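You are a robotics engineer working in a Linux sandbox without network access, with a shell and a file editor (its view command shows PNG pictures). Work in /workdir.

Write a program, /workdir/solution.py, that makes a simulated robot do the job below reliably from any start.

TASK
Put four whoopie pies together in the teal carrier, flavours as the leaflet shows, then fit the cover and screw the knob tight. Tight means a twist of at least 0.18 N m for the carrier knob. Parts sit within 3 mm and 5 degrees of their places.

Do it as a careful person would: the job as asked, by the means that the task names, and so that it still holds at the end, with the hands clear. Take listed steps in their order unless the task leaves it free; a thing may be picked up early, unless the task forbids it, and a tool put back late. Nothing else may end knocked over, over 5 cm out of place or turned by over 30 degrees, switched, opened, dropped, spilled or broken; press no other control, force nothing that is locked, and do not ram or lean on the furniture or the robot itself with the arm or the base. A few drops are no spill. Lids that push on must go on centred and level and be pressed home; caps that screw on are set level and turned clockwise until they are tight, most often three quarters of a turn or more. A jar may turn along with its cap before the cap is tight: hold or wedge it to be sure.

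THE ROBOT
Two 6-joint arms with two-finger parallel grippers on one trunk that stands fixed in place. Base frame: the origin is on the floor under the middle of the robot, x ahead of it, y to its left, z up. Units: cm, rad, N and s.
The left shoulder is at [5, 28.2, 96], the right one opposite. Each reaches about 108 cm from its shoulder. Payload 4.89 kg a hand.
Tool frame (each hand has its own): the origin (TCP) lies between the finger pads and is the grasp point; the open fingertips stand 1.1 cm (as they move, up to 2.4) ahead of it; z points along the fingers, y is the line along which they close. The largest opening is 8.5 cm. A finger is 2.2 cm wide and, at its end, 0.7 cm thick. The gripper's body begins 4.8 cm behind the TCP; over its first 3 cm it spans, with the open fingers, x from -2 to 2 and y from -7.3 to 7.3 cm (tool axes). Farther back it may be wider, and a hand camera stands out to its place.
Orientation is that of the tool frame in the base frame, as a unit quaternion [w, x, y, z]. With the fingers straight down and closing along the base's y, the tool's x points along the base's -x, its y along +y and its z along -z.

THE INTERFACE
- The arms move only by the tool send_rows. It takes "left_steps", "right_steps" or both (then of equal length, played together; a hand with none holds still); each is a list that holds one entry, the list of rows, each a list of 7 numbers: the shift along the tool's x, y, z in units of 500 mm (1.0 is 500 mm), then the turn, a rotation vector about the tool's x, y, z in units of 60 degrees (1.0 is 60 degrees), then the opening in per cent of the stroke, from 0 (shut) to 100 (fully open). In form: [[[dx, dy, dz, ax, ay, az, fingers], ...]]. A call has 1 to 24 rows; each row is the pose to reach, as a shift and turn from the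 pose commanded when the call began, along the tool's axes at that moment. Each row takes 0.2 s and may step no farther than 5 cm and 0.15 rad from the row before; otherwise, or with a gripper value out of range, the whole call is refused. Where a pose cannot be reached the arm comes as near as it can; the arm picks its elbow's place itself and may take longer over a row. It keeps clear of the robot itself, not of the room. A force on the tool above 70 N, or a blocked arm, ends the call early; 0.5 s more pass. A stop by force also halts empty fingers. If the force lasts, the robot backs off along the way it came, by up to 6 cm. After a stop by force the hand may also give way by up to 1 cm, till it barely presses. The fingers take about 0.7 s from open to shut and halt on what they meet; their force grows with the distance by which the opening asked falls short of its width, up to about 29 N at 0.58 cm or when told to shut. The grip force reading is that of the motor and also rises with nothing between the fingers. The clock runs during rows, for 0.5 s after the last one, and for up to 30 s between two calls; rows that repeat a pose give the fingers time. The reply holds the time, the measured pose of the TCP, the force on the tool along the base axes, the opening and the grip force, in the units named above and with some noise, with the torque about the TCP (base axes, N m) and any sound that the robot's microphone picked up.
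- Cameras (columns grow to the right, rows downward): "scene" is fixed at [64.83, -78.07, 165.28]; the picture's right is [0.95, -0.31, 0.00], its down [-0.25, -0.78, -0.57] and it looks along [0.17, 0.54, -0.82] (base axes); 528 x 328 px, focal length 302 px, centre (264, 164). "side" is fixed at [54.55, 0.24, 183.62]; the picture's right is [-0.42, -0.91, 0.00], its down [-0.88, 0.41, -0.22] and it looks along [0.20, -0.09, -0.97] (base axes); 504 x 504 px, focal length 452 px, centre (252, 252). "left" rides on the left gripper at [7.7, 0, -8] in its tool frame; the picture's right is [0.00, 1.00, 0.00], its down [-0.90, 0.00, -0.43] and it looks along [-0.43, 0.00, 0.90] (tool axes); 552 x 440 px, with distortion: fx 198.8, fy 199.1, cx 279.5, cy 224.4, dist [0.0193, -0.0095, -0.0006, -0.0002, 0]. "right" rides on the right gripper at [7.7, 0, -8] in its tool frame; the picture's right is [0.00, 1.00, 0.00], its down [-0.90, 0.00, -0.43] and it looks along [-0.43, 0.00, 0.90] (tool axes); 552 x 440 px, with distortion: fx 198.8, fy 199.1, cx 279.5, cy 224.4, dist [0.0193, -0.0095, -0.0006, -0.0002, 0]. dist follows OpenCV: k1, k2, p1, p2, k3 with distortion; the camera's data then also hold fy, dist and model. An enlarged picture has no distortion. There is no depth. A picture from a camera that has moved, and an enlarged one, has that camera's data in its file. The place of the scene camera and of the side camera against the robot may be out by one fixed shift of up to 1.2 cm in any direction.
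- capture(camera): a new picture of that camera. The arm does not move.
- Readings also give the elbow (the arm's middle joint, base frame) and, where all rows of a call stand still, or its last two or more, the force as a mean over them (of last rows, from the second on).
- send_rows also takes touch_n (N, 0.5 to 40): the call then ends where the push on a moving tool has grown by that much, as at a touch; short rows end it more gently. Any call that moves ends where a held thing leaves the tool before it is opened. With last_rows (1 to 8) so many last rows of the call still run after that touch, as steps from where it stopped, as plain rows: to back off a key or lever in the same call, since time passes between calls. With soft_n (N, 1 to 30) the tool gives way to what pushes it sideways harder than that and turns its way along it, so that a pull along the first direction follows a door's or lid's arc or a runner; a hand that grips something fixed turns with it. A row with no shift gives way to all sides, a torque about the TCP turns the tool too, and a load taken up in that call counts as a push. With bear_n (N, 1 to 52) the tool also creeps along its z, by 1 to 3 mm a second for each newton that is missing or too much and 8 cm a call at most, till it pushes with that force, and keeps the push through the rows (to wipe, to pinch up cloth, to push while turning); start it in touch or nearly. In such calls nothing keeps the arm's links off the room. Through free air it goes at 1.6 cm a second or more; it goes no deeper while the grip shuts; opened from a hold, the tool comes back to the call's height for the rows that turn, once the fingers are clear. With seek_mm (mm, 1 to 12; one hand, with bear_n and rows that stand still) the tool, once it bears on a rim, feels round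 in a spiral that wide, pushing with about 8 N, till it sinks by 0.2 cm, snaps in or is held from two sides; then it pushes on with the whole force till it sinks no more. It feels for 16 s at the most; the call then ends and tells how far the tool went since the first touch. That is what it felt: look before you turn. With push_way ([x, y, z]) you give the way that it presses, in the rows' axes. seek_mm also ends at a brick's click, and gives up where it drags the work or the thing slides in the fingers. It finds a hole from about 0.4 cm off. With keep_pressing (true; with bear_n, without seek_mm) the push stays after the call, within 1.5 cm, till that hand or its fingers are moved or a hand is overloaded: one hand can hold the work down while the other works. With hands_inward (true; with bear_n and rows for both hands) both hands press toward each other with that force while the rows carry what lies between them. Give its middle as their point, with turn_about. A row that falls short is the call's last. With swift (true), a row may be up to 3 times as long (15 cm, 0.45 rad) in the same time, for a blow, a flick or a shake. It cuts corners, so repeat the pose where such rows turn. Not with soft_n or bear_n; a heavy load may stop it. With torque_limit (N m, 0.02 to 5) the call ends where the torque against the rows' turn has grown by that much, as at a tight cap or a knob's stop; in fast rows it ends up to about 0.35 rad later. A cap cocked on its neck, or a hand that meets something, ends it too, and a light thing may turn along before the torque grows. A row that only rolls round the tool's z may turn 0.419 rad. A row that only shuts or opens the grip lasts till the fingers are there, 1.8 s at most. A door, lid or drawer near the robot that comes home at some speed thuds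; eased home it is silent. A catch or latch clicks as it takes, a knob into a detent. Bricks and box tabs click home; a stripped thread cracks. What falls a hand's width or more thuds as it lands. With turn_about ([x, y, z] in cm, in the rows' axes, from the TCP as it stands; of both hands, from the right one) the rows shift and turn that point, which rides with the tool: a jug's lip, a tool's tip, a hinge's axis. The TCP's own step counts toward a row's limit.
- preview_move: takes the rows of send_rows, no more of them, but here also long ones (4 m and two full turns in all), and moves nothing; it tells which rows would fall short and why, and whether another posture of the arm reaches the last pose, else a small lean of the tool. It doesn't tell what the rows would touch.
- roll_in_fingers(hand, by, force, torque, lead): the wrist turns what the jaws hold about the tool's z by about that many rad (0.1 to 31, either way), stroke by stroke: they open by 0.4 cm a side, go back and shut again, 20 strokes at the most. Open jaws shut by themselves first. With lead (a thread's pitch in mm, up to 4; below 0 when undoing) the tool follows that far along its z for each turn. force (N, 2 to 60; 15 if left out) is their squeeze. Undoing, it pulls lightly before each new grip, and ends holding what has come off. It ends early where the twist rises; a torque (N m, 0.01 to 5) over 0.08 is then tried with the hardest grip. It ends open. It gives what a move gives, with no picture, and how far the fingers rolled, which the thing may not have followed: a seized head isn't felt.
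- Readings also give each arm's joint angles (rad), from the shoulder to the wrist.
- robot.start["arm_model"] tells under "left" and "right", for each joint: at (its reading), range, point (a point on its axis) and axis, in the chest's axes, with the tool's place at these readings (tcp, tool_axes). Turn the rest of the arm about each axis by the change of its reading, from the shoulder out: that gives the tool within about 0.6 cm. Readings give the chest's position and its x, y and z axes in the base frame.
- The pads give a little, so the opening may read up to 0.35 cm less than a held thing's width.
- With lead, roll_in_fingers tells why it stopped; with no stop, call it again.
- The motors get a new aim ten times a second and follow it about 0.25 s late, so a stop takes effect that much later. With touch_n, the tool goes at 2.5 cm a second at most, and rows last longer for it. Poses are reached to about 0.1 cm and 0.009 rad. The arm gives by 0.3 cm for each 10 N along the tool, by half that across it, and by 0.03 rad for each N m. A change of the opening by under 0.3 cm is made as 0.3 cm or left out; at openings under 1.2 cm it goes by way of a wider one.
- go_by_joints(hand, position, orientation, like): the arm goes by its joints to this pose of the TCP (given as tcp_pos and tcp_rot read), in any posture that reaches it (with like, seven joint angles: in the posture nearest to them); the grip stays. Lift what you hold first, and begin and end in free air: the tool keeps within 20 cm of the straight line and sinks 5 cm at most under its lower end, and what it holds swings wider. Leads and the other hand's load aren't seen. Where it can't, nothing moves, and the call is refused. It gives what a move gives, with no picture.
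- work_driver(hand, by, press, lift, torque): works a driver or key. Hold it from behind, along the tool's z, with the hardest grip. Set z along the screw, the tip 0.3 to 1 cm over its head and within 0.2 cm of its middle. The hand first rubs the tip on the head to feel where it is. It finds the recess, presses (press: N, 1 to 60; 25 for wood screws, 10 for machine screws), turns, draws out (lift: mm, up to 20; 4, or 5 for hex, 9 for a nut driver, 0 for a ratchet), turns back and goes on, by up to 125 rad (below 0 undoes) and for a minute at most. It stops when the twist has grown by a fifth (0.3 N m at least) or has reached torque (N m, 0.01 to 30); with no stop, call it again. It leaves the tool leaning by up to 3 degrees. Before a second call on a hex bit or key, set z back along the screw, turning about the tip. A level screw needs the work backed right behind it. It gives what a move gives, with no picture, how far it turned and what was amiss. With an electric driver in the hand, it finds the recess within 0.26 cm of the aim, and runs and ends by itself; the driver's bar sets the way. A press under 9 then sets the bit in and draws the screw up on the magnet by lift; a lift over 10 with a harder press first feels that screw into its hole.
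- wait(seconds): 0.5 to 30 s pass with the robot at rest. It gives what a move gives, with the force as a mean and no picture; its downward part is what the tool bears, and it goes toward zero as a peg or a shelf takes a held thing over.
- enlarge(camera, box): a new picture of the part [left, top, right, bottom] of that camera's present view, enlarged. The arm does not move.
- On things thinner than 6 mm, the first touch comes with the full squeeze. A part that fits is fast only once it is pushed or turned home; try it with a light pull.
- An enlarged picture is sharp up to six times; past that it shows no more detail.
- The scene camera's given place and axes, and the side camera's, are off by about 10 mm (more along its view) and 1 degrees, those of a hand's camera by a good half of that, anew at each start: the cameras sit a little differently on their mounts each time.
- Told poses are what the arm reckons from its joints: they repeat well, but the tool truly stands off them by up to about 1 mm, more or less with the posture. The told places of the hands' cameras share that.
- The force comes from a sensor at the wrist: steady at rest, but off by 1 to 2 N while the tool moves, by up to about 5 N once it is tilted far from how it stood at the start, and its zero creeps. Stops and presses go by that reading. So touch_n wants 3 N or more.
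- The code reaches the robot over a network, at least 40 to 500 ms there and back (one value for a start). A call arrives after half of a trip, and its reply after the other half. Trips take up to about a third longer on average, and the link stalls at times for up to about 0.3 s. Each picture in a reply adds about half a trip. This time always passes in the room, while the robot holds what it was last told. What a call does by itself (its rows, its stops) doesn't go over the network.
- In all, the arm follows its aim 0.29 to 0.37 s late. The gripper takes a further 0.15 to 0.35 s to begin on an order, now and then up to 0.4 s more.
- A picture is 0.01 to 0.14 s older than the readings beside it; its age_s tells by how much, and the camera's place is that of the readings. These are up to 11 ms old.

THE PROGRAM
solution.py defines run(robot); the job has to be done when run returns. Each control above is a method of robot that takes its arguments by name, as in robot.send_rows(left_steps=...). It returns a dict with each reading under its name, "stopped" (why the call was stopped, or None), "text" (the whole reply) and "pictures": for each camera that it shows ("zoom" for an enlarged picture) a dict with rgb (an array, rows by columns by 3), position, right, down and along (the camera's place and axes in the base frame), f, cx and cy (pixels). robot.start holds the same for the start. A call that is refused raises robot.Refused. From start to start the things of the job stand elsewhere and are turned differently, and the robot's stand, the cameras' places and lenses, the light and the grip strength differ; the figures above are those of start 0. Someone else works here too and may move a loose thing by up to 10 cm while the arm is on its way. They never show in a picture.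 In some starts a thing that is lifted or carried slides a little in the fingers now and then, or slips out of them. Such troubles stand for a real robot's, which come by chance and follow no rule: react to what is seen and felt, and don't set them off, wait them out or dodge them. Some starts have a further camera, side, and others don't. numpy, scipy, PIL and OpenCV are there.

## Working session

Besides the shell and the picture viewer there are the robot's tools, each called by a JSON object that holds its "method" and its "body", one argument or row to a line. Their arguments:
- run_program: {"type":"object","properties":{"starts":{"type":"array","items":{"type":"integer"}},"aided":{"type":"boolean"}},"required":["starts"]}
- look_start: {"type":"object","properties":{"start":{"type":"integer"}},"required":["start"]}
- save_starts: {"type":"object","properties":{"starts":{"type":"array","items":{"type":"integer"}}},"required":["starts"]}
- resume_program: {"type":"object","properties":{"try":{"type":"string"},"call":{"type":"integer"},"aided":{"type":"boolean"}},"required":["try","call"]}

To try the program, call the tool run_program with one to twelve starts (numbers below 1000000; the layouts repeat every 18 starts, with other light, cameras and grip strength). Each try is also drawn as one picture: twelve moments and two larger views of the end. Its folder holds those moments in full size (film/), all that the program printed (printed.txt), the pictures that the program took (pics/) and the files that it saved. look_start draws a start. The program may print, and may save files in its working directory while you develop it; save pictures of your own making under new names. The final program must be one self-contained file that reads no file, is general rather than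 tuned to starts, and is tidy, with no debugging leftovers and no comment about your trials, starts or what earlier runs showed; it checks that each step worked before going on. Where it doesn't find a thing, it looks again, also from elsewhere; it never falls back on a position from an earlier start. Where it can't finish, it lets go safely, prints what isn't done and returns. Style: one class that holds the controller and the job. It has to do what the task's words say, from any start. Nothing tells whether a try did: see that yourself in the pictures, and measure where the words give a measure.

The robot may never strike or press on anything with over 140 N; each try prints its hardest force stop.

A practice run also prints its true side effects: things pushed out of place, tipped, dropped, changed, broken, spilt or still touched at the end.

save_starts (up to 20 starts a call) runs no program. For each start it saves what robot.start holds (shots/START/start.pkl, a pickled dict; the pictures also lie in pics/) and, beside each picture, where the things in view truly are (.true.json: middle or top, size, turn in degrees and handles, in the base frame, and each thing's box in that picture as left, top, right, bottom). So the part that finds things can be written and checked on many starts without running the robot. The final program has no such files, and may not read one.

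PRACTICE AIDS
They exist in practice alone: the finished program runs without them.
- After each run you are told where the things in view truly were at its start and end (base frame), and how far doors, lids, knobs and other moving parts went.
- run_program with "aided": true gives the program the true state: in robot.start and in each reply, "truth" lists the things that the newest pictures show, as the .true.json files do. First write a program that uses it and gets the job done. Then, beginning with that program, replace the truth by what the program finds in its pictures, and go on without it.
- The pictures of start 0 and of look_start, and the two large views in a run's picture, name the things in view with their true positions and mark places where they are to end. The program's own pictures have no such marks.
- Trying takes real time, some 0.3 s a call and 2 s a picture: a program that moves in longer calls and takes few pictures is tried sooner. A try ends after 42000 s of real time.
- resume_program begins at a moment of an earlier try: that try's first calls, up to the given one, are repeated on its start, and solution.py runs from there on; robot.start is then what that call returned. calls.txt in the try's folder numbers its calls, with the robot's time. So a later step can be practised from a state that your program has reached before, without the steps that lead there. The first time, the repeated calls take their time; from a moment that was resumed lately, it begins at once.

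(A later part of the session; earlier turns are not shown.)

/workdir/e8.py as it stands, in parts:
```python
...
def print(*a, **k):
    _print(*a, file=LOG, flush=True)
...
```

```bash
cd /workdir && ls && cat lib.py && cat e8.py
```

```text
e0.py
e1.py
e2.py
e3.py
e4.py
e5.py
e6.py
e7.py
e8.py
lib.py
mont.py
pics
runs
shots
solution.py
start0
summ.py
truth.py
v
import numpy as np, cv2, pickle, re
from scipy.spatial.transform import Rotation as Rot
DOWN = np.diag([-1., 1., -1.])
def quat(q): return Rot.from_quat([q[1], q[2], q[3], q[0]]).as_matrix()
def ori(yaw=0., tilt=0.):
    """yaw about the vertical (deg), then lean of the fingers away from the camera side (deg)"""
    return Rot.from_euler('z', yaw, degrees=True).as_matrix() @ Rot.from_euler('y', -tilt, degrees=True).as_matrix() @ DOWN
class X:
    def __init__(s, robot):
        s.r = robot; s.last = robot.start; s.cmd = {}; s.gap = {}; s.n = 0; s.log = []
        for h in ('left', 'right'):
            s.cmd[h] = s.pose(h); s.gap[h] = s.last[h + '_finger_gap']
        s.truth = robot.start.get('truth')
    def pose(s, h): return np.array(s.last[h + '_tcp_pos']), quat(s.last[h + '_tcp_rot'])
    def took(s, r):
        s.last = {**s.last, **r}
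        if r.get('truth'): s.truth = r['truth']
        return r
    def move(s, h, p=None, R=None, gap=None, step=4.0, hold=0, **kw):
        p0, R0 = s.cmd[h]
        p = p0 if p is None else np.array(p, float); R = R0 if R is None else R
        if gap is not None: s.gap[h] = gap
        w = Rot.from_matrix(R0.T @ R).as_rotvec()
        n = int(max(1, np.ceil(np.linalg.norm(p - p0) / step), np.ceil(np.linalg.norm(w) / 0.14)))
        poses = [(p0 + (p - p0) * k / n, R0 @ Rot.from_rotvec(w * k / n).as_matrix()) for k in range(1, n + 1)] + [(p, R)] * hold
        while poses:
            part, poses = poses[:24], poses[24:]
            a, A = s.cmd[h]
            rows = [[*map(float, A.T @ (q - a) / 50), *map(float, Rot.from_matrix(A.T @ Q).as_rotvec() / (np.pi / 3)), float(min(100, s.gap[h] / 8.5 * 100))] for q, Q in part]
            r = s.took(s.r.send_rows(**{h + '_steps': [rows]}, **kw))
            s.cmd[h] = part[-1]
            if r['stopped']:
                print('STOPPED', r['stopped']); s.cmd[h] = s.pose(h); break
        return r
    def show(s, h, tag=''):
        l = s.last; p, R = s.pose(h)
        print(tag, 't', l['time_s'], 'p', p, 'err', (p - s.cmd[h][0]).round(2), np.degrees(Rot.from_matrix(R @ s.cmd[h][1].T).as_rotvec()).round(2), 'gap', l[h + '_finger_gap'], 'cmd', round(s.gap[h], 2), 'gf', l[h + '_grip_force'], 'F', l[h + '_ft_force'], 'T', l[h + '_torque'])
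    def pic(s, cam, name, box=None):
        r = s.took(s.r.enlarge(camera=cam, box=box) if box else s.r.capture(camera=cam))
        p = r['pictures']['zoom' if box else cam]
        cv2.imwrite(name + '.png', p['rgb'][..., ::-1])
        pickle.dump({'pic': p, 'last': {k: v for k, v in s.last.items() if k not in ('pictures',)}, 'truth': s.truth}, open(name + '.pkl', 'wb'))
        return p
    def things(s, name):
        T = s.truth['things'] if isinstance(s.truth, dict) and 'things' in s.truth else s.truth
        return [t for t in T if name in t['name']]
CAM = np.array([7.7, 0, -8.])
def aim(x, h, name, target, half):
    """enlarge about the world point, half width in cm"""
    p, R = x.pose(h); c = p + R @ CAM
    ax = R @ np.array([[0, 1, 0], [-.903, 0, -.43], [-.43, 0, .903]]).T
    q = ax.T @ (np.array(target) - c); u = 279.5 + 199 * q[0] / q[2]; v = 224.4 + 199 * q[1] / q[2]
    w = max(46, 199 * half / q[2]); hh = w * 440 / 552
    u = np.clip(u, w, 552 - w); v = np.clip(v, hh, 440 - hh)
    return x.pic(h, name, [int(u - w), int(v - hh), int(u + w), int(v + hh)])
def tip(g): return np.interp(g, [3.2, 4.4, 5, 6.4, 8.5], [2.35, 2.2, 2.1, 1.79, 1.1])
LOG = open('log.txt', 'w')
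def log(*a): print(*a, file=LOG, flush=True)
_print = print
def print(*a, **k):
    _print(*a, file=LOG, flush=True)
def near(x, name, p, flat=None):
    return min([t for t in x.things(name) if flat is None or (t['tilt'] > 90) == flat], key=lambda t: np.linalg.norm(np.array(t['centre'][:len(p)]) - p))
def snap(x, h, tag, target, half):
    x.n += 1; aim(x, h, '%03d_%s_%s' % (x.n, h, tag), target, half)
def held(x, h, name, tag, r=None):
    p, R = x.pose(h); t = near(x, name, p - [0, 0, 2]); l = x.last
    log('    ', tag, l['time_s'], (R.T @ (np.array(t['centre']) - p)).round(2), 'tilt', t['tilt'], 'z', t['centre'][2], 'gap', l[h + '_finger_gap'], l[h + '_grip_force'], [(a, l[a]) for a in (r or {}) if 'sound' in a or 'hear' in a])
def watch(x, tag):
    for t in x.truth:
        k = t['name']
        if k in ('pie carrier', 'carrier cover', 'cake tray', 'filling tray', 'leaflet'):
            c = np.array(t['centre'])
            if k in x.seen and np.linalg.norm(c - x.seen[k][0]) > 0.25 and c[2] == x.seen[k][0][2]: log('MOVED', tag, k, x.seen[k], c, t['yaw'])
            x.seen[k] = (c, t['yaw'])
def carry(x, h, name, flat, src, well, up, opn, shut, zc, foot, pics):
    x.move(h, [src[0], src[1], 87], ori(0), gap=opn); x.move(h, [src[0], src[1], 83], hold=2); watch(x, 'to pick'); snap(x, h, 'pick', src, 7)
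    t = near(x, name, src[:2], flat); c = np.array(t['centre']); z = t['foot_top_z'][0] + up + tip(shut + .1)
    log(h, name, flat, c, 'MOVED part %s' % (c - src).round(1) if np.linalg.norm(c[:2] - src[:2]) > 0.25 else '')
    x.move(h, [c[0], c[1], 81]); x.move(h, [c[0], c[1], z], step=1.5); held(x, h, name, 'open'); x.move(h, gap=shut, hold=2); held(x, h, name, 'grip')
    r = x.move(h, [c[0], c[1], zc], step=2); held(x, h, name, 'up  ', r)
    dst, yaw, lean = well()
    r = x.move(h, [dst[0], dst[1], zc], ori(yaw), step=3, hold=2); held(x, h, name, 'over', r); watch(x, 'carry')
    if r['stopped'] or x.last[h + '_finger_gap'] - shut < 0.06:
        x.took(x.r.wait(seconds=2)); x.took(x.r.capture(camera='scene')); snap(x, h, 'lost', x.pose(h)[0] - [0, 0, 10], 20); held(x, h, name, 'LOST?')
        if x.last[h + '_finger_gap'] - shut < 0.06:
            x.move(h, gap=opn, hold=1); return None
    if pics: snap(x, h, 'hover', dst, 16)
    dst, yaw, lean = well()
    zz = foot + up + tip(shut + .1)
    x.move(h, [dst[0], dst[1], zc], ori(yaw)); r = x.move(h, [dst[0], dst[1], zz + 0.8], step=2, hold=1); held(x, h, name, 'low ', r); watch(x, 'low')
    if pics: snap(x, h, 'low', dst, 16)
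    x.move(h, [dst[0], dst[1], zz + 0.03], step=0.15, touch_n=3); held(x, h, name, 'down')
    x.move(h, gap=opn, hold=1); x.move(h, [dst[0], dst[1], max(zz + 6, 86.5 if pics else 0)], hold=2)
    if pics: snap(x, h, 'check', dst, 12)
    t = near(x, name, [*dst[:2], foot + .8]); log('   err', (np.array(t['centre'][:2]) - dst[:2]).round(2), t['foot_top_z'], t['tilt'])
    return np.array(t['centre'])
def run(robot):
    x = X(robot); x.seen = {}; watch(x, 'start'); things = list(x.truth)
    for h, y, nm in (('left', 17, 'cap'), ('right', -30, 'filling')):
        x.move('right' if h == 'left' else 'left', [58, -35 if h == 'left' else 42, 103])
        x.move(h, [80, y, 103], ori(0), hold=2); x.n += 1; x.pic(h, '%03d_%s_survey' % (x.n, h), [100, 0, 460, 287])
        Q = np.mean([t['centre'] for t in things if nm in t['name']], 0) - ([3, 0, 0] if h == 'left' else 0)
        for yaw, lean, z in ((0, 0, 88), (-85, 0, 88), (-45, 20, 90), (0, -18, 88), (45, 20, 90), (85, 0, 88)):
            R = ori(yaw, lean); p = Q + R @ [0, 0, -1] * (z - Q[2]) * 0.7; p[2] = z
            x.move(h, p, R, hold=2); snap(x, h, 'cal', Q, 15)
        x.move(h, [70, y, 95], ori(0))
    def W(i):
        def f():
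            cs = x.things('pie carrier'); x.car = cs[0] if cs else x.car; C = np.array(x.car['centre'][:2]); cy = (x.car['yaw'] + 45) % 90 - 45
            a, y = ((-135, 20), (45, 15), (-45, -15), (135, -20))[i]
            return np.array([*(C + 6.0 * np.array([np.cos(np.radians(cy + a)), np.sin(np.radians(cy + a))])), 76]), cy + y, 0
        return f
    x.car = [t for t in things if t['name'] == 'pie carrier'][0]
    rec = [('red velvet', 'marsh'), ('vanilla', 'straw'), ('chocolate', 'mint'), ('chocolate', 'marsh')]
    spot = None
    def take(n, tilt):
        t = min([t for t in things if n in t['name'] and (t['tilt'] > 90) == tilt], key=lambda t: t['centre'][1]); things.remove(t); return np.array(t['centre'])
    def relay(n, flat, c, up, opn=6.1, shut=4.6):
        if np.linalg.norm(c[:2] - [6, -42]) < 90: return c
        x.move('right', [70, -30, 92]); r = carry(x, 'left', n, flat, c, lambda: (spot, 0, 0), up, opn, shut, 80.5, 74.4, False); x.move('left', [68, 38, 92]); return r
    for i, (cake, fil) in enumerate(rec):
        c = take(cake, True)
        if spot is None: spot = c
        c = relay(cake, True, c, 0.9)
        if c is not None: carry(x, 'right', cake, True, c, W(i), 0.9, 6.1, 4.6, 87.5, 75.4, True)
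    for i, (cake, fil) in enumerate(rec):
        carry(x, 'right', fil, False, take(fil, False), W(i), 0.25, 5.6, 4.3, 87, 77.2, True)
    for i, (cake, fil) in enumerate(rec):
        c = relay(cake, False, take(cake, False), 0.2)
        if c is not None: carry(x, 'right', cake, False, c, W(i), 0.2, 6.1, 4.6, 87, 78.5, True)
    k = relay('knob', False, take('knob', False), 1.6, 4.4, 2.9)
    C = lambda: (np.array([*x.things('pie carrier')[0]['centre'][:2], 76]) if x.things('pie carrier') else np.array([*x.car['centre'][:2], 76]), 0, 0)
    h = 'right'; cov = take('cover', False); W(0)()
    x.move(h, [70, -30, 92], ori(0), gap=5)
    x.move(h, [*cov[:2], 90], hold=2); snap(x, h, 'hub', cov + [0, 0, 3], 7); cov = np.array(x.things('cover')[0]['centre']); watch(x, 'hub')
    x.move(h, [*cov[:2], 83.25], step=1.5); x.move(h, gap=3.0, hold=3); held(x, h, 'cover', 'grip')
    r = x.move(h, [*cov[:2], 94], step=2); held(x, h, 'cover', 'up', r)
    r = x.move(h, [*C()[0][:2], 94], step=3, hold=2); held(x, h, 'cover', 'over', r); snap(x, h, 'coverhover', C()[0], 15); watch(x, 'cover')
    if r['stopped']: return
    c = C()[0]; x.move(h, [*c[:2], 94]); x.move(h, [*c[:2], 87], step=2, hold=2); held(x, h, 'cover', 'low'); snap(x, h, 'coverlow', c, 15)
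    x.move(h, [*c[:2], 82.5], step=0.3, touch_n=6); log(x.things('cover'))
    x.move(h, gap=5, hold=2); x.move(h, [*c[:2], 92], hold=2); snap(x, h, 'covercheck', c, 15)
    if k is not None: carry(x, h, 'knob', False, k, C, 1.6, 4.4, 2.8, 90, 83.2, True)
    log('done', x.last['time_s'])
```

```bash
cd /workdir && cat mont.py truth.py summ.py; ls runs; ls runs/011_start9 | head -150; ls shots/0
```

```text
import sys, cv2, numpy as np
# usage: mont.py out cols scale files...
out, cols, sc = sys.argv[1], int(sys.argv[2]), float(sys.argv[3])
ims=[cv2.imread(f) for f in sys.argv[4:]]
ims=[cv2.resize(i,None,fx=sc,fy=sc,interpolation=cv2.INTER_AREA if sc<1 else cv2.INTER_CUBIC) for i in ims]
W=max(i.shape[1] for i in ims);H=max(i.shape[0] for i in ims)
rows=(len(ims)+cols-1)//cols
o=np.zeros((H*rows,W*cols,3),np.uint8)
import os
for j,im in enumerate(ims):
    im=im.copy()
    cv2.putText(im,os.path.basename(sys.argv[4+j])[:-4],(3,12),0,0.4,(0,255,255),1)
    o[j//cols*H:j//cols*H+im.shape[0], j%cols*W:j%cols*W+im.shape[1]]=im
cv2.imwrite(out,o)
import json, glob, numpy as np
def things(i):
    th={}
    for f in glob.glob(f'/workdir/shots/{i}/pics/*.true.json'):
        for t in json.load(open(f))['things']:
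            th[(t['name'],tuple(t['centre']))]=t
    return list(th.values())
import sys,re,numpy as np
for d in sys.argv[1:]:
    print('=====',d); ref=None; head=''
    for l in open(d+'/log.txt'):
        l=l.rstrip()
        m=re.match(r'\s+(open|grip|up  |up|over|low |low|down|LOST\?) ([\d.]+) \[(.*?)\] tilt (\d+)(.*)',l)
        if m:
            v=np.array(m[3].split(),float)
            if m[1]=='grip': ref=(v,int(m[4]))
            elif m[1]!='open' and ref is not None and (np.linalg.norm(v-ref[0])>0.2 or abs(int(m[4])-ref[1])>2):
                print(head[:40],'|',m[1],m[2],(v-ref[0]).round(1),'tilt',m[4],m[5]); ref=(v,int(m[4]))
        elif l.startswith(('left','right')):
            head=l
            if 'MOVED' in l: print(l)
        elif 'MOVED' in l or 'STOP' in l: print(head[:24],'|',l.replace('STOPPED stopped in ','').split(';')[0][:110])
002_start16
003_start11
004_start11
005_start0
006_start11
007_start14
008_start12
009_start12
010_start12
011_start1
011_start10
011_start13
011_start15
011_start3
011_start5
011_start7
011_start9
001_left_survey.pkl
001_left_survey.png
002_left_cal.pkl
002_left_cal.png
003_left_cal.pkl
003_left_cal.png
004_left_cal.pkl
004_left_cal.png
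005_left_cal.pkl
005_left_cal.png
006_left_cal.pkl
006_left_cal.png
007_left_cal.pkl
007_left_cal.png
008_right_survey.pkl
008_right_survey.png
009_right_cal.pkl
009_right_cal.png
010_right_cal.pkl
010_right_cal.png
011_right_cal.pkl
011_right_cal.png
012_right_cal.pkl
012_right_cal.png
013_right_cal.pkl
013_right_cal.png
014_right_cal.pkl
014_right_cal.png
015_right_pick.pkl
015_right_pick.png
016_right_hover.pkl
016_right_hover.png
017_right_low.pkl
017_right_low.png
018_right_check.pkl
018_right_check.png
019_right_pick.pkl
019_right_pick.png
020_right_hover.pkl
020_right_hover.png
021_right_low.pkl
021_right_low.png
022_right_check.pkl
022_right_check.png
023_left_pick.pkl
023_left_pick.png
024_right_pick.pkl
024_right_pick.png
025_right_hover.pkl
025_right_hover.png
026_right_low.pkl
026_right_low.png
027_right_check.pkl
027_right_check.png
028_left_pick.pkl
028_left_pick.png
029_right_pick.pkl
029_right_pick.png
030_right_hover.pkl
030_right_hover.png
031_right_low.pkl
031_right_low.png
032_right_check.pkl
032_right_check.png
033_right_pick.pkl
033_right_pick.png
034_right_hover.pkl
034_right_hover.png
035_right_low.pkl
035_right_low.png
036_right_check.pkl
036_right_check.png
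037_right_pick.pkl
037_right_pick.png
038_right_hover.pkl
038_right_hover.png
039_right_low.pkl
039_right_low.png
040_right_check.pkl
040_right_check.png
041_right_pick.pkl
041_right_pick.png
042_right_hover.pkl
042_right_hover.png
043_right_low.pkl
043_right_low.png
044_right_check.pkl
044_right_check.png
045_right_pick.pkl
045_right_pick.png
046_right_hover.pkl
046_right_hover.png
047_right_low.pkl
047_right_low.png
048_right_check.pkl
048_right_check.png
049_left_pick.pkl
049_left_pick.png
050_right_pick.pkl
050_right_pick.png
051_right_hover.pkl
051_right_hover.png
052_right_low.pkl
052_right_low.png
053_right_check.pkl
053_right_check.png
054_left_pick.pkl
054_left_pick.png
055_right_pick.pkl
055_right_pick.png
056_right_hover.pkl
056_right_hover.png
057_right_low.pkl
057_right_low.png
058_right_check.pkl
058_right_check.png
059_left_pick.pkl
059_left_pick.png
060_right_pick.pkl
060_right_pick.png
061_right_hover.pkl
061_right_hover.png
062_right_low.pkl
062_right_low.png
063_right_check.pkl
063_right_check.png
064_left_pick.pkl
064_left_pick.png
065_right_pick.pkl
065_right_pick.png
066_right_hover.pkl
066_right_hover.png
067_right_low.pkl
067_right_low.png
068_right_check.pkl
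068_right_check.png
069_left_pick.pkl
069_left_pick.png
070_right_hub.pkl
070_right_hub.png
071_right_coverhover.pkl
071_right_coverhover.png
072_right_coverlow.pkl
072_right_coverlow.png
073_right_covercheck.pkl
073_right_covercheck.png
074_right_pick.pkl
074_right_pick.png
075_right_hover.pkl
075_right_hover.png
pics
start.pkl
```

View /workdir/start0/pics/000_side.png

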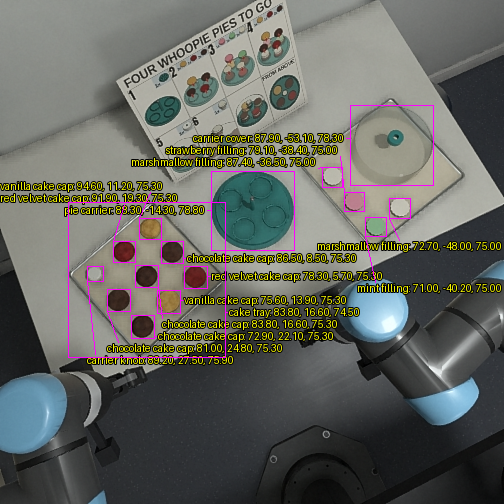

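```bash
cd /workdir && python mont.py v/a.png 3 1 runs/011_start9/00[1-3]*.png runs/011_start9/008*.png runs/011_start9/009*.png runs/011_start9/010*.png
```

```text
(no output)
```

View /workdir/v/a.png

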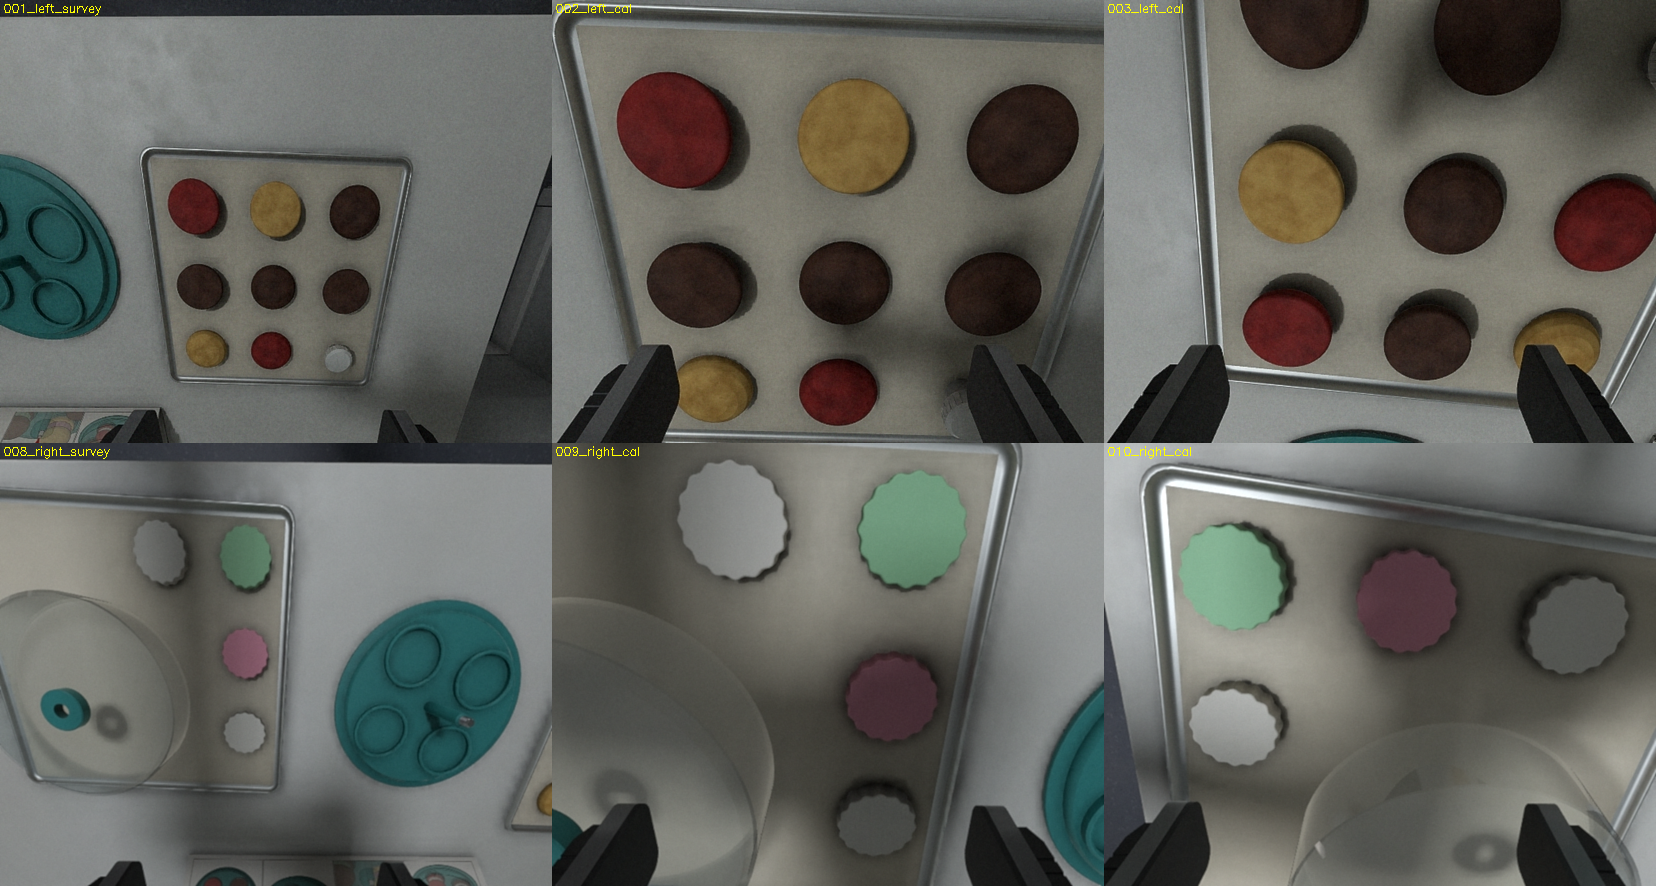

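```bash
cd /workdir && python mont.py v/a.png 4 0.8 runs/011_start9/01[5-8]*.png runs/011_start9/03[3-6]*.png runs/011_start9/05[0-3]*.png runs/011_start9/07[0-3]*.png; python mont.py v/b.png 4 0.8 runs/011_start9/069*.png runs/011_start9/07[4-7]*.png runs/011_start9/06[5-8]*.png
```

```text
(no output)
```

View /workdir/v/a.png

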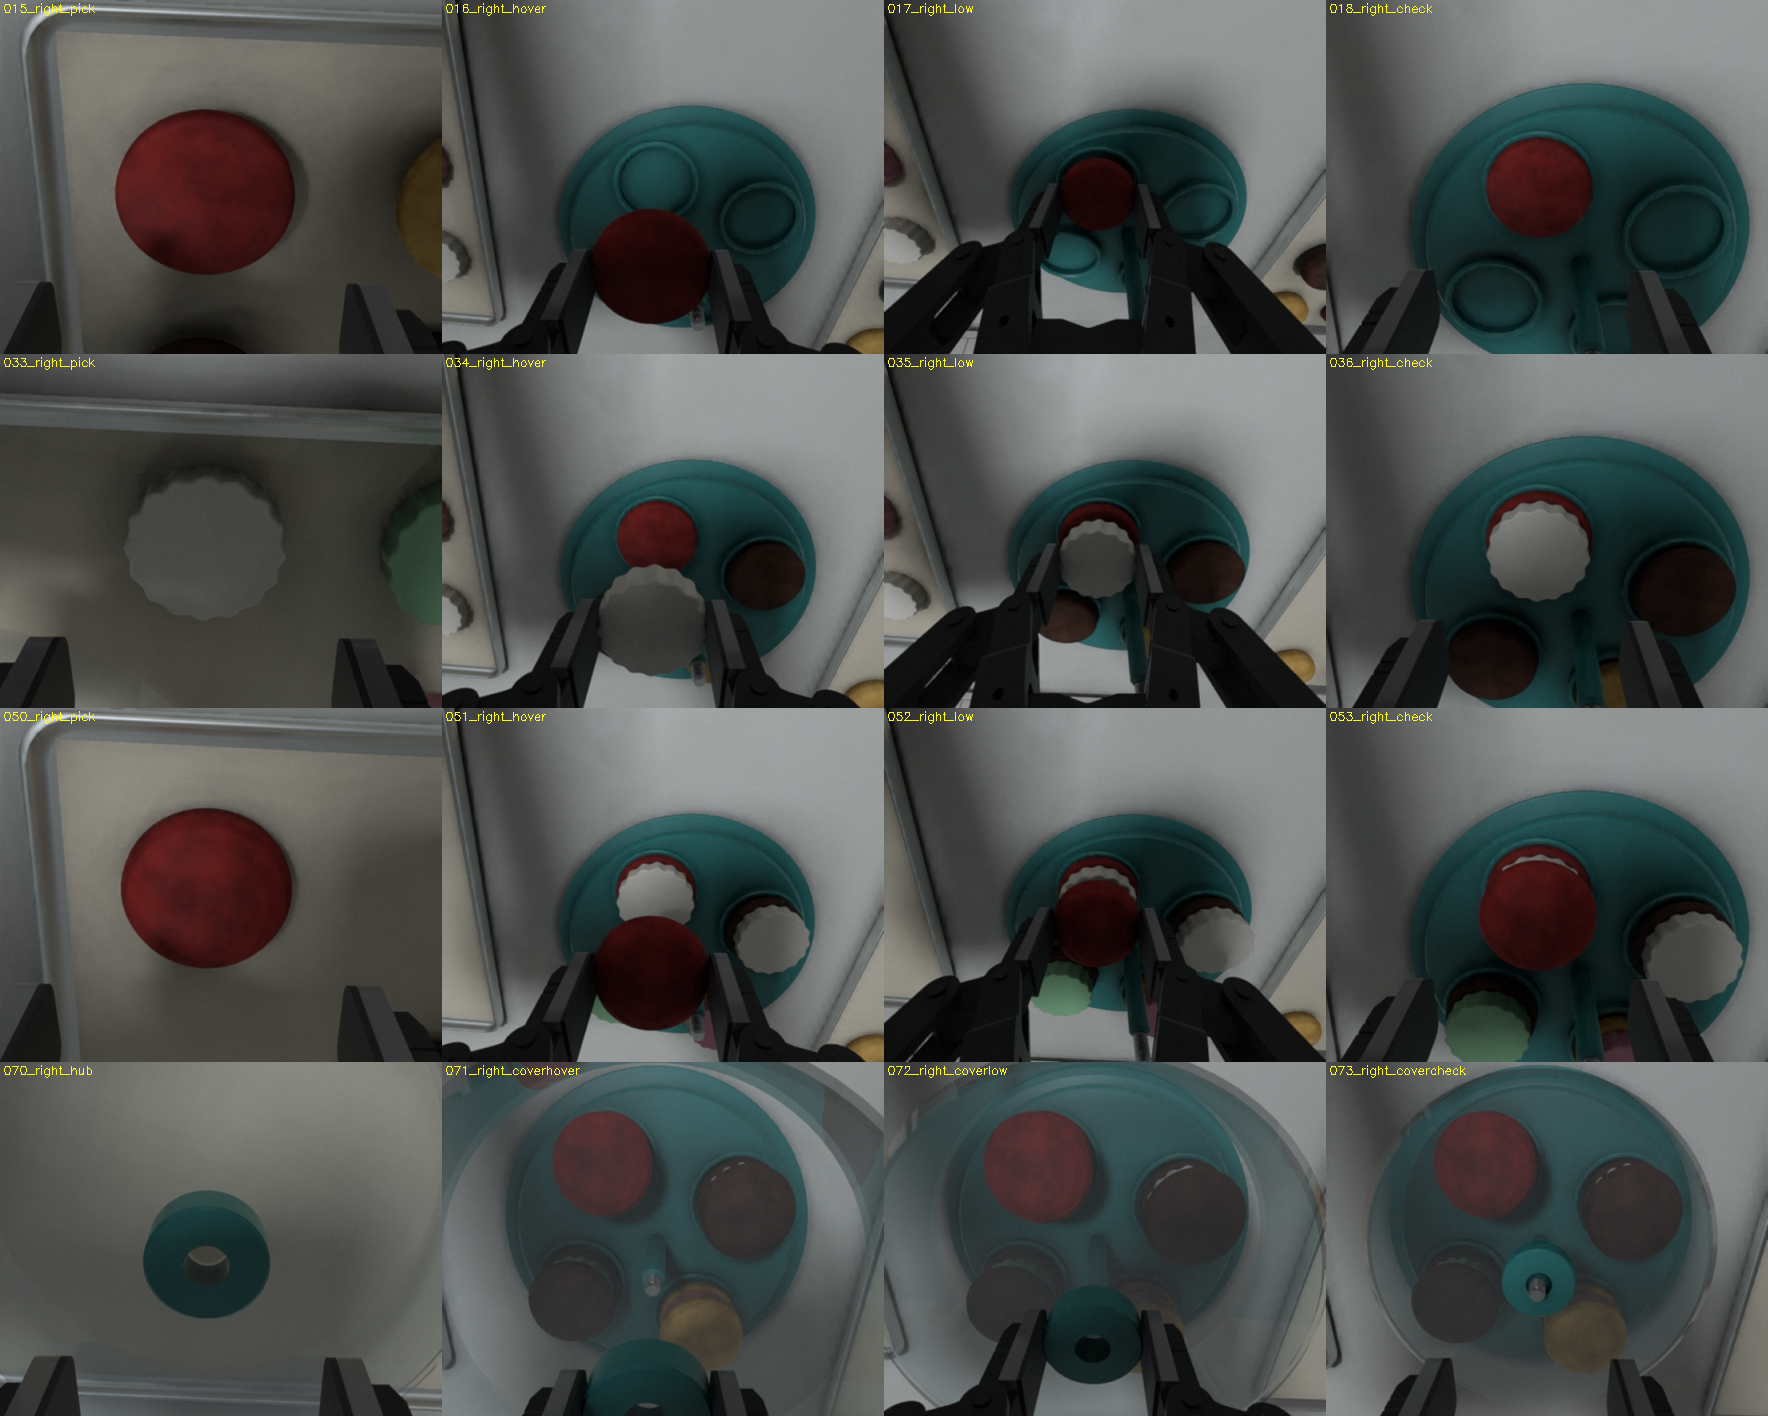

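View /workdir/v/b.png

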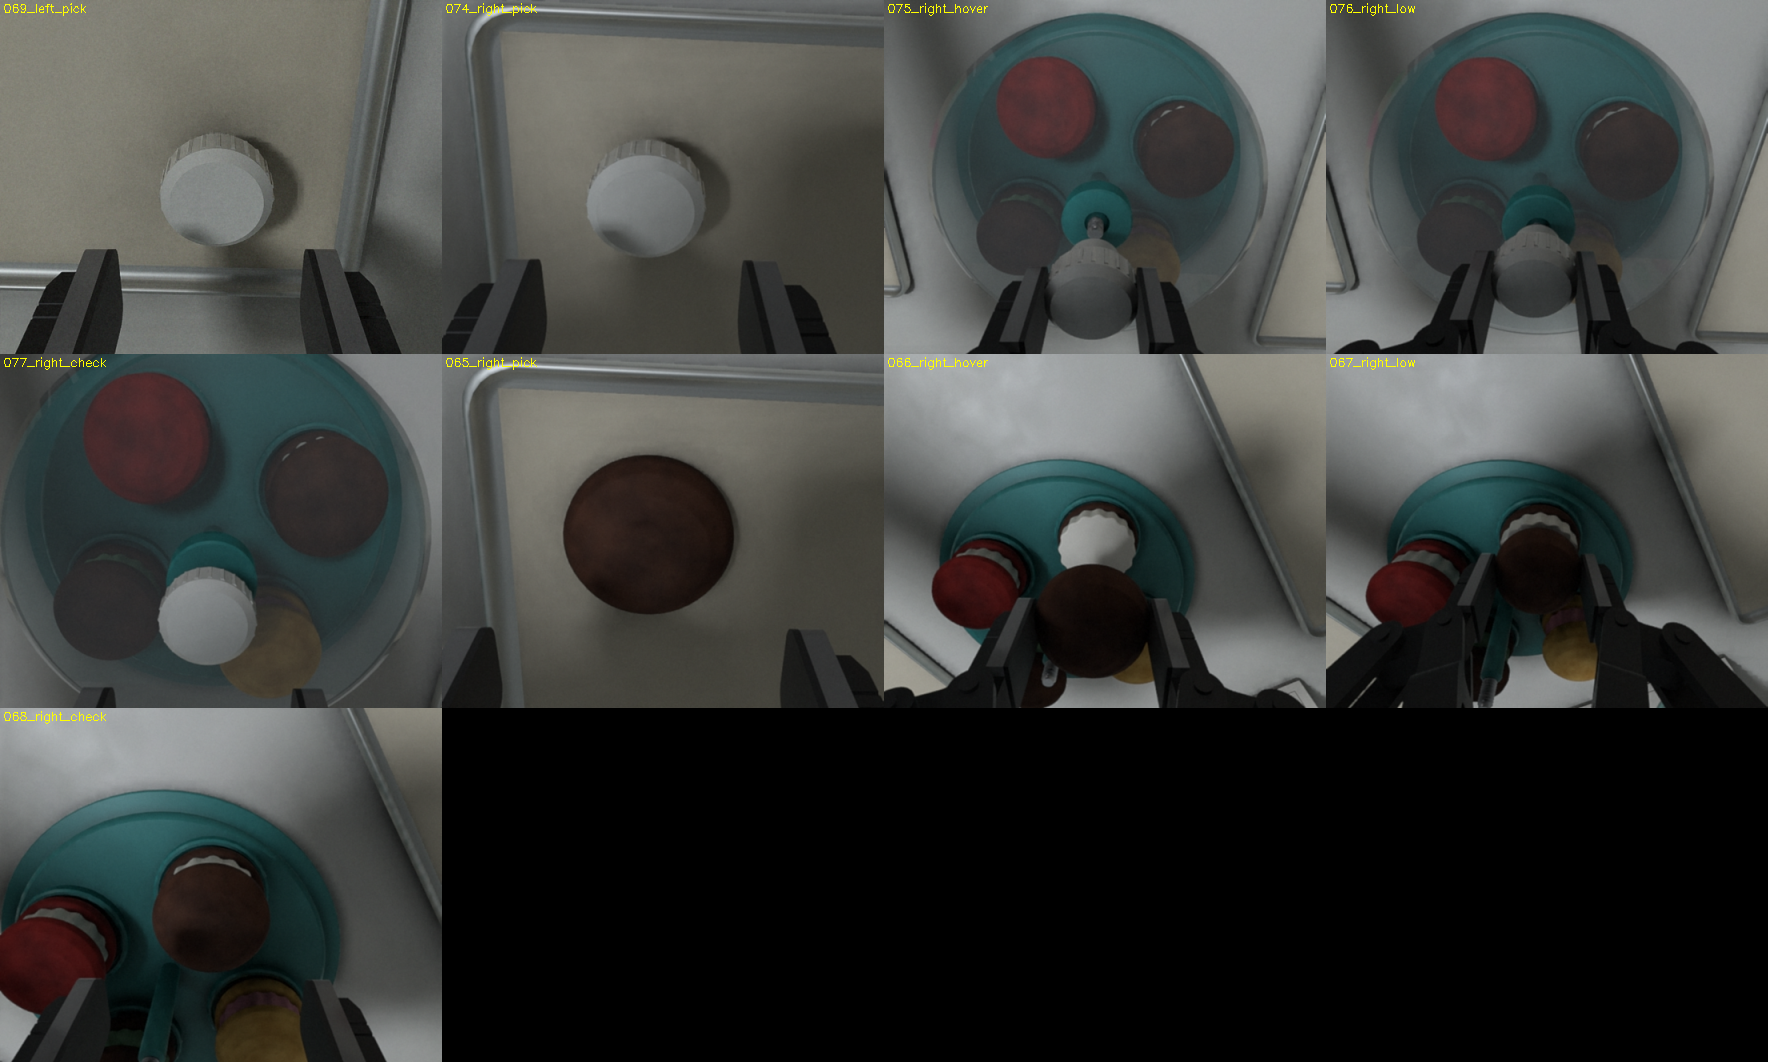

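```bash
cd /workdir && df -h . | tail -1; du -sh runs; ls runs/011_start9 | grep -v -E '^0[0-9][0-9]_' ; ls runs/011_start9/pics | head -8; cat runs/011_start9/pics/$(ls runs/011_start9/pics | grep json | sed -n 6p); python - <<'E'
import pickle
d=pickle.load(open('runs/011_start9/002_left_cal.pkl','rb'))
print({k:v for k,v in d['pic'].items() if k!='rgb'}, d['pic']['rgb'].shape)
print(d['last']['left_tcp_pos'],d['last']['left_tcp_rot'])
print(d['truth'][0])
s=pickle.load(open('shots/9/start.pkl','rb'))
print(s.keys()); print(s['arm_model']['right'])
print({k:v for k,v in s['pictures']['left'].items() if k!='rgb'})
E
```

```text
/dev/vda        252G  2.3G   79G   3% /
899M	runs
calls.txt
film
film.png
log.txt
pics
printed.txt
solution.py
000_left.json
000_left.png
000_right.json
000_right.png
000_scene.json
000_scene.png
000_side.json
000_side.png
{"position": [70.16, 15.82, 96.08], "right": [0.0022, 1.0, 0.0001], "down": [0.9022, -0.0019, 0.4312], "along": [0.4312, -0.0008, -0.9023], "f": 407.7, "cx": 277.7, "cy": 258.4, "age_s": 0.029}{'position': array([70.16, 15.82, 96.08]), 'right': array([2.2e-03, 1.0e+00, 1.0e-04]), 'down': array([ 0.9022, -0.0019,  0.4312]), 'along': array([ 4.312e-01, -8.000e-04, -9.023e-01]), 'f': 407.7, 'cx': 277.7, 'cy': 258.4, 'age_s': 0.029} (443, 552, 3)
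[77.79, 15.91, 88.02] [0.0, 0.001, 1.0, 0.0]
{'name': 'pie carrier', 'centre': [78.4, -12.0, 78.8], 'size': [21.0, 21.0, 9.6], 'yaw': -106.0, 'tilt': 0, 'foot_top_z': [74.0, 83.6]}
dict_keys(['stopped', 'text', 'time_s', 'left_tcp_pos', 'left_tcp_rot', 'left_ft_force', 'left_torque', 'left_finger_gap', 'left_grip_force', 'left_joint angles', 'left_elbow', 'right_tcp_pos', 'right_tcp_rot', 'right_ft_force', 'right_torque', 'right_finger_gap', 'right_grip_force', 'right_joint angles', 'right_elbow', 'chest position', 'chest axes', 'pictures', 'arm_model'])
{'at': [0.03351, 0.21468, 0.0, 1.51355, 1.72857, 1.57062, 0.03386], 'range': [[-2.96706, 2.96706], [-1.65806, 1.95477], [0.0, 0.0], [0.03491, 2.86234], [-1.15192, 4.76475], [-2.96706, 2.96706], [-3.05433, 3.05433]], 'point': [[6.0, -42.0, 0.0], [5.54, -28.21, 0.0], [5.54, -28.21, 0.0], [15.03, -41.0, 41.52], [53.72, -39.7, 35.37], [53.3, -27.01, 35.37], [63.29, -26.67, 25.37]], 'axis': [[0.0, 0.0, 1.0], [-0.0334, 0.9994, 0.0], [0.0, 0.0, 0.0], [-0.0334, 0.9994, 0.0], [0.0334, -0.9994, 0.0], [-0.9994, -0.0334, -0.0002], [0.0002, 0.0002, -1.0]], 'slides': [False, False, False, False, False, False, False], 'tcp': [63.29, -26.67, 11.17], 'tool_axes': [[-1.0, 0.0004, -0.0002], [0.0004, 1.0, 0.0002], [0.0002, 0.0002, -1.0]]}
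{'position': array([ 60.36,  42.81, 110.02]), 'right': array([2.3e-03, 1.0e+00, 5.0e-04]), 'down': array([ 0.9022, -0.0023,  0.4312]), 'along': array([ 4.312e-01, -6.000e-04, -9.022e-01]), 'f': 198.8, 'cx': 279.5, 'cy': 224.4, 'fy': 199.1, 'dist': array([ 0.0193, -0.0095, -0.0006, -0.0002,  0.    ]), 'model': 'radial', 'age_s': 0.031}
```

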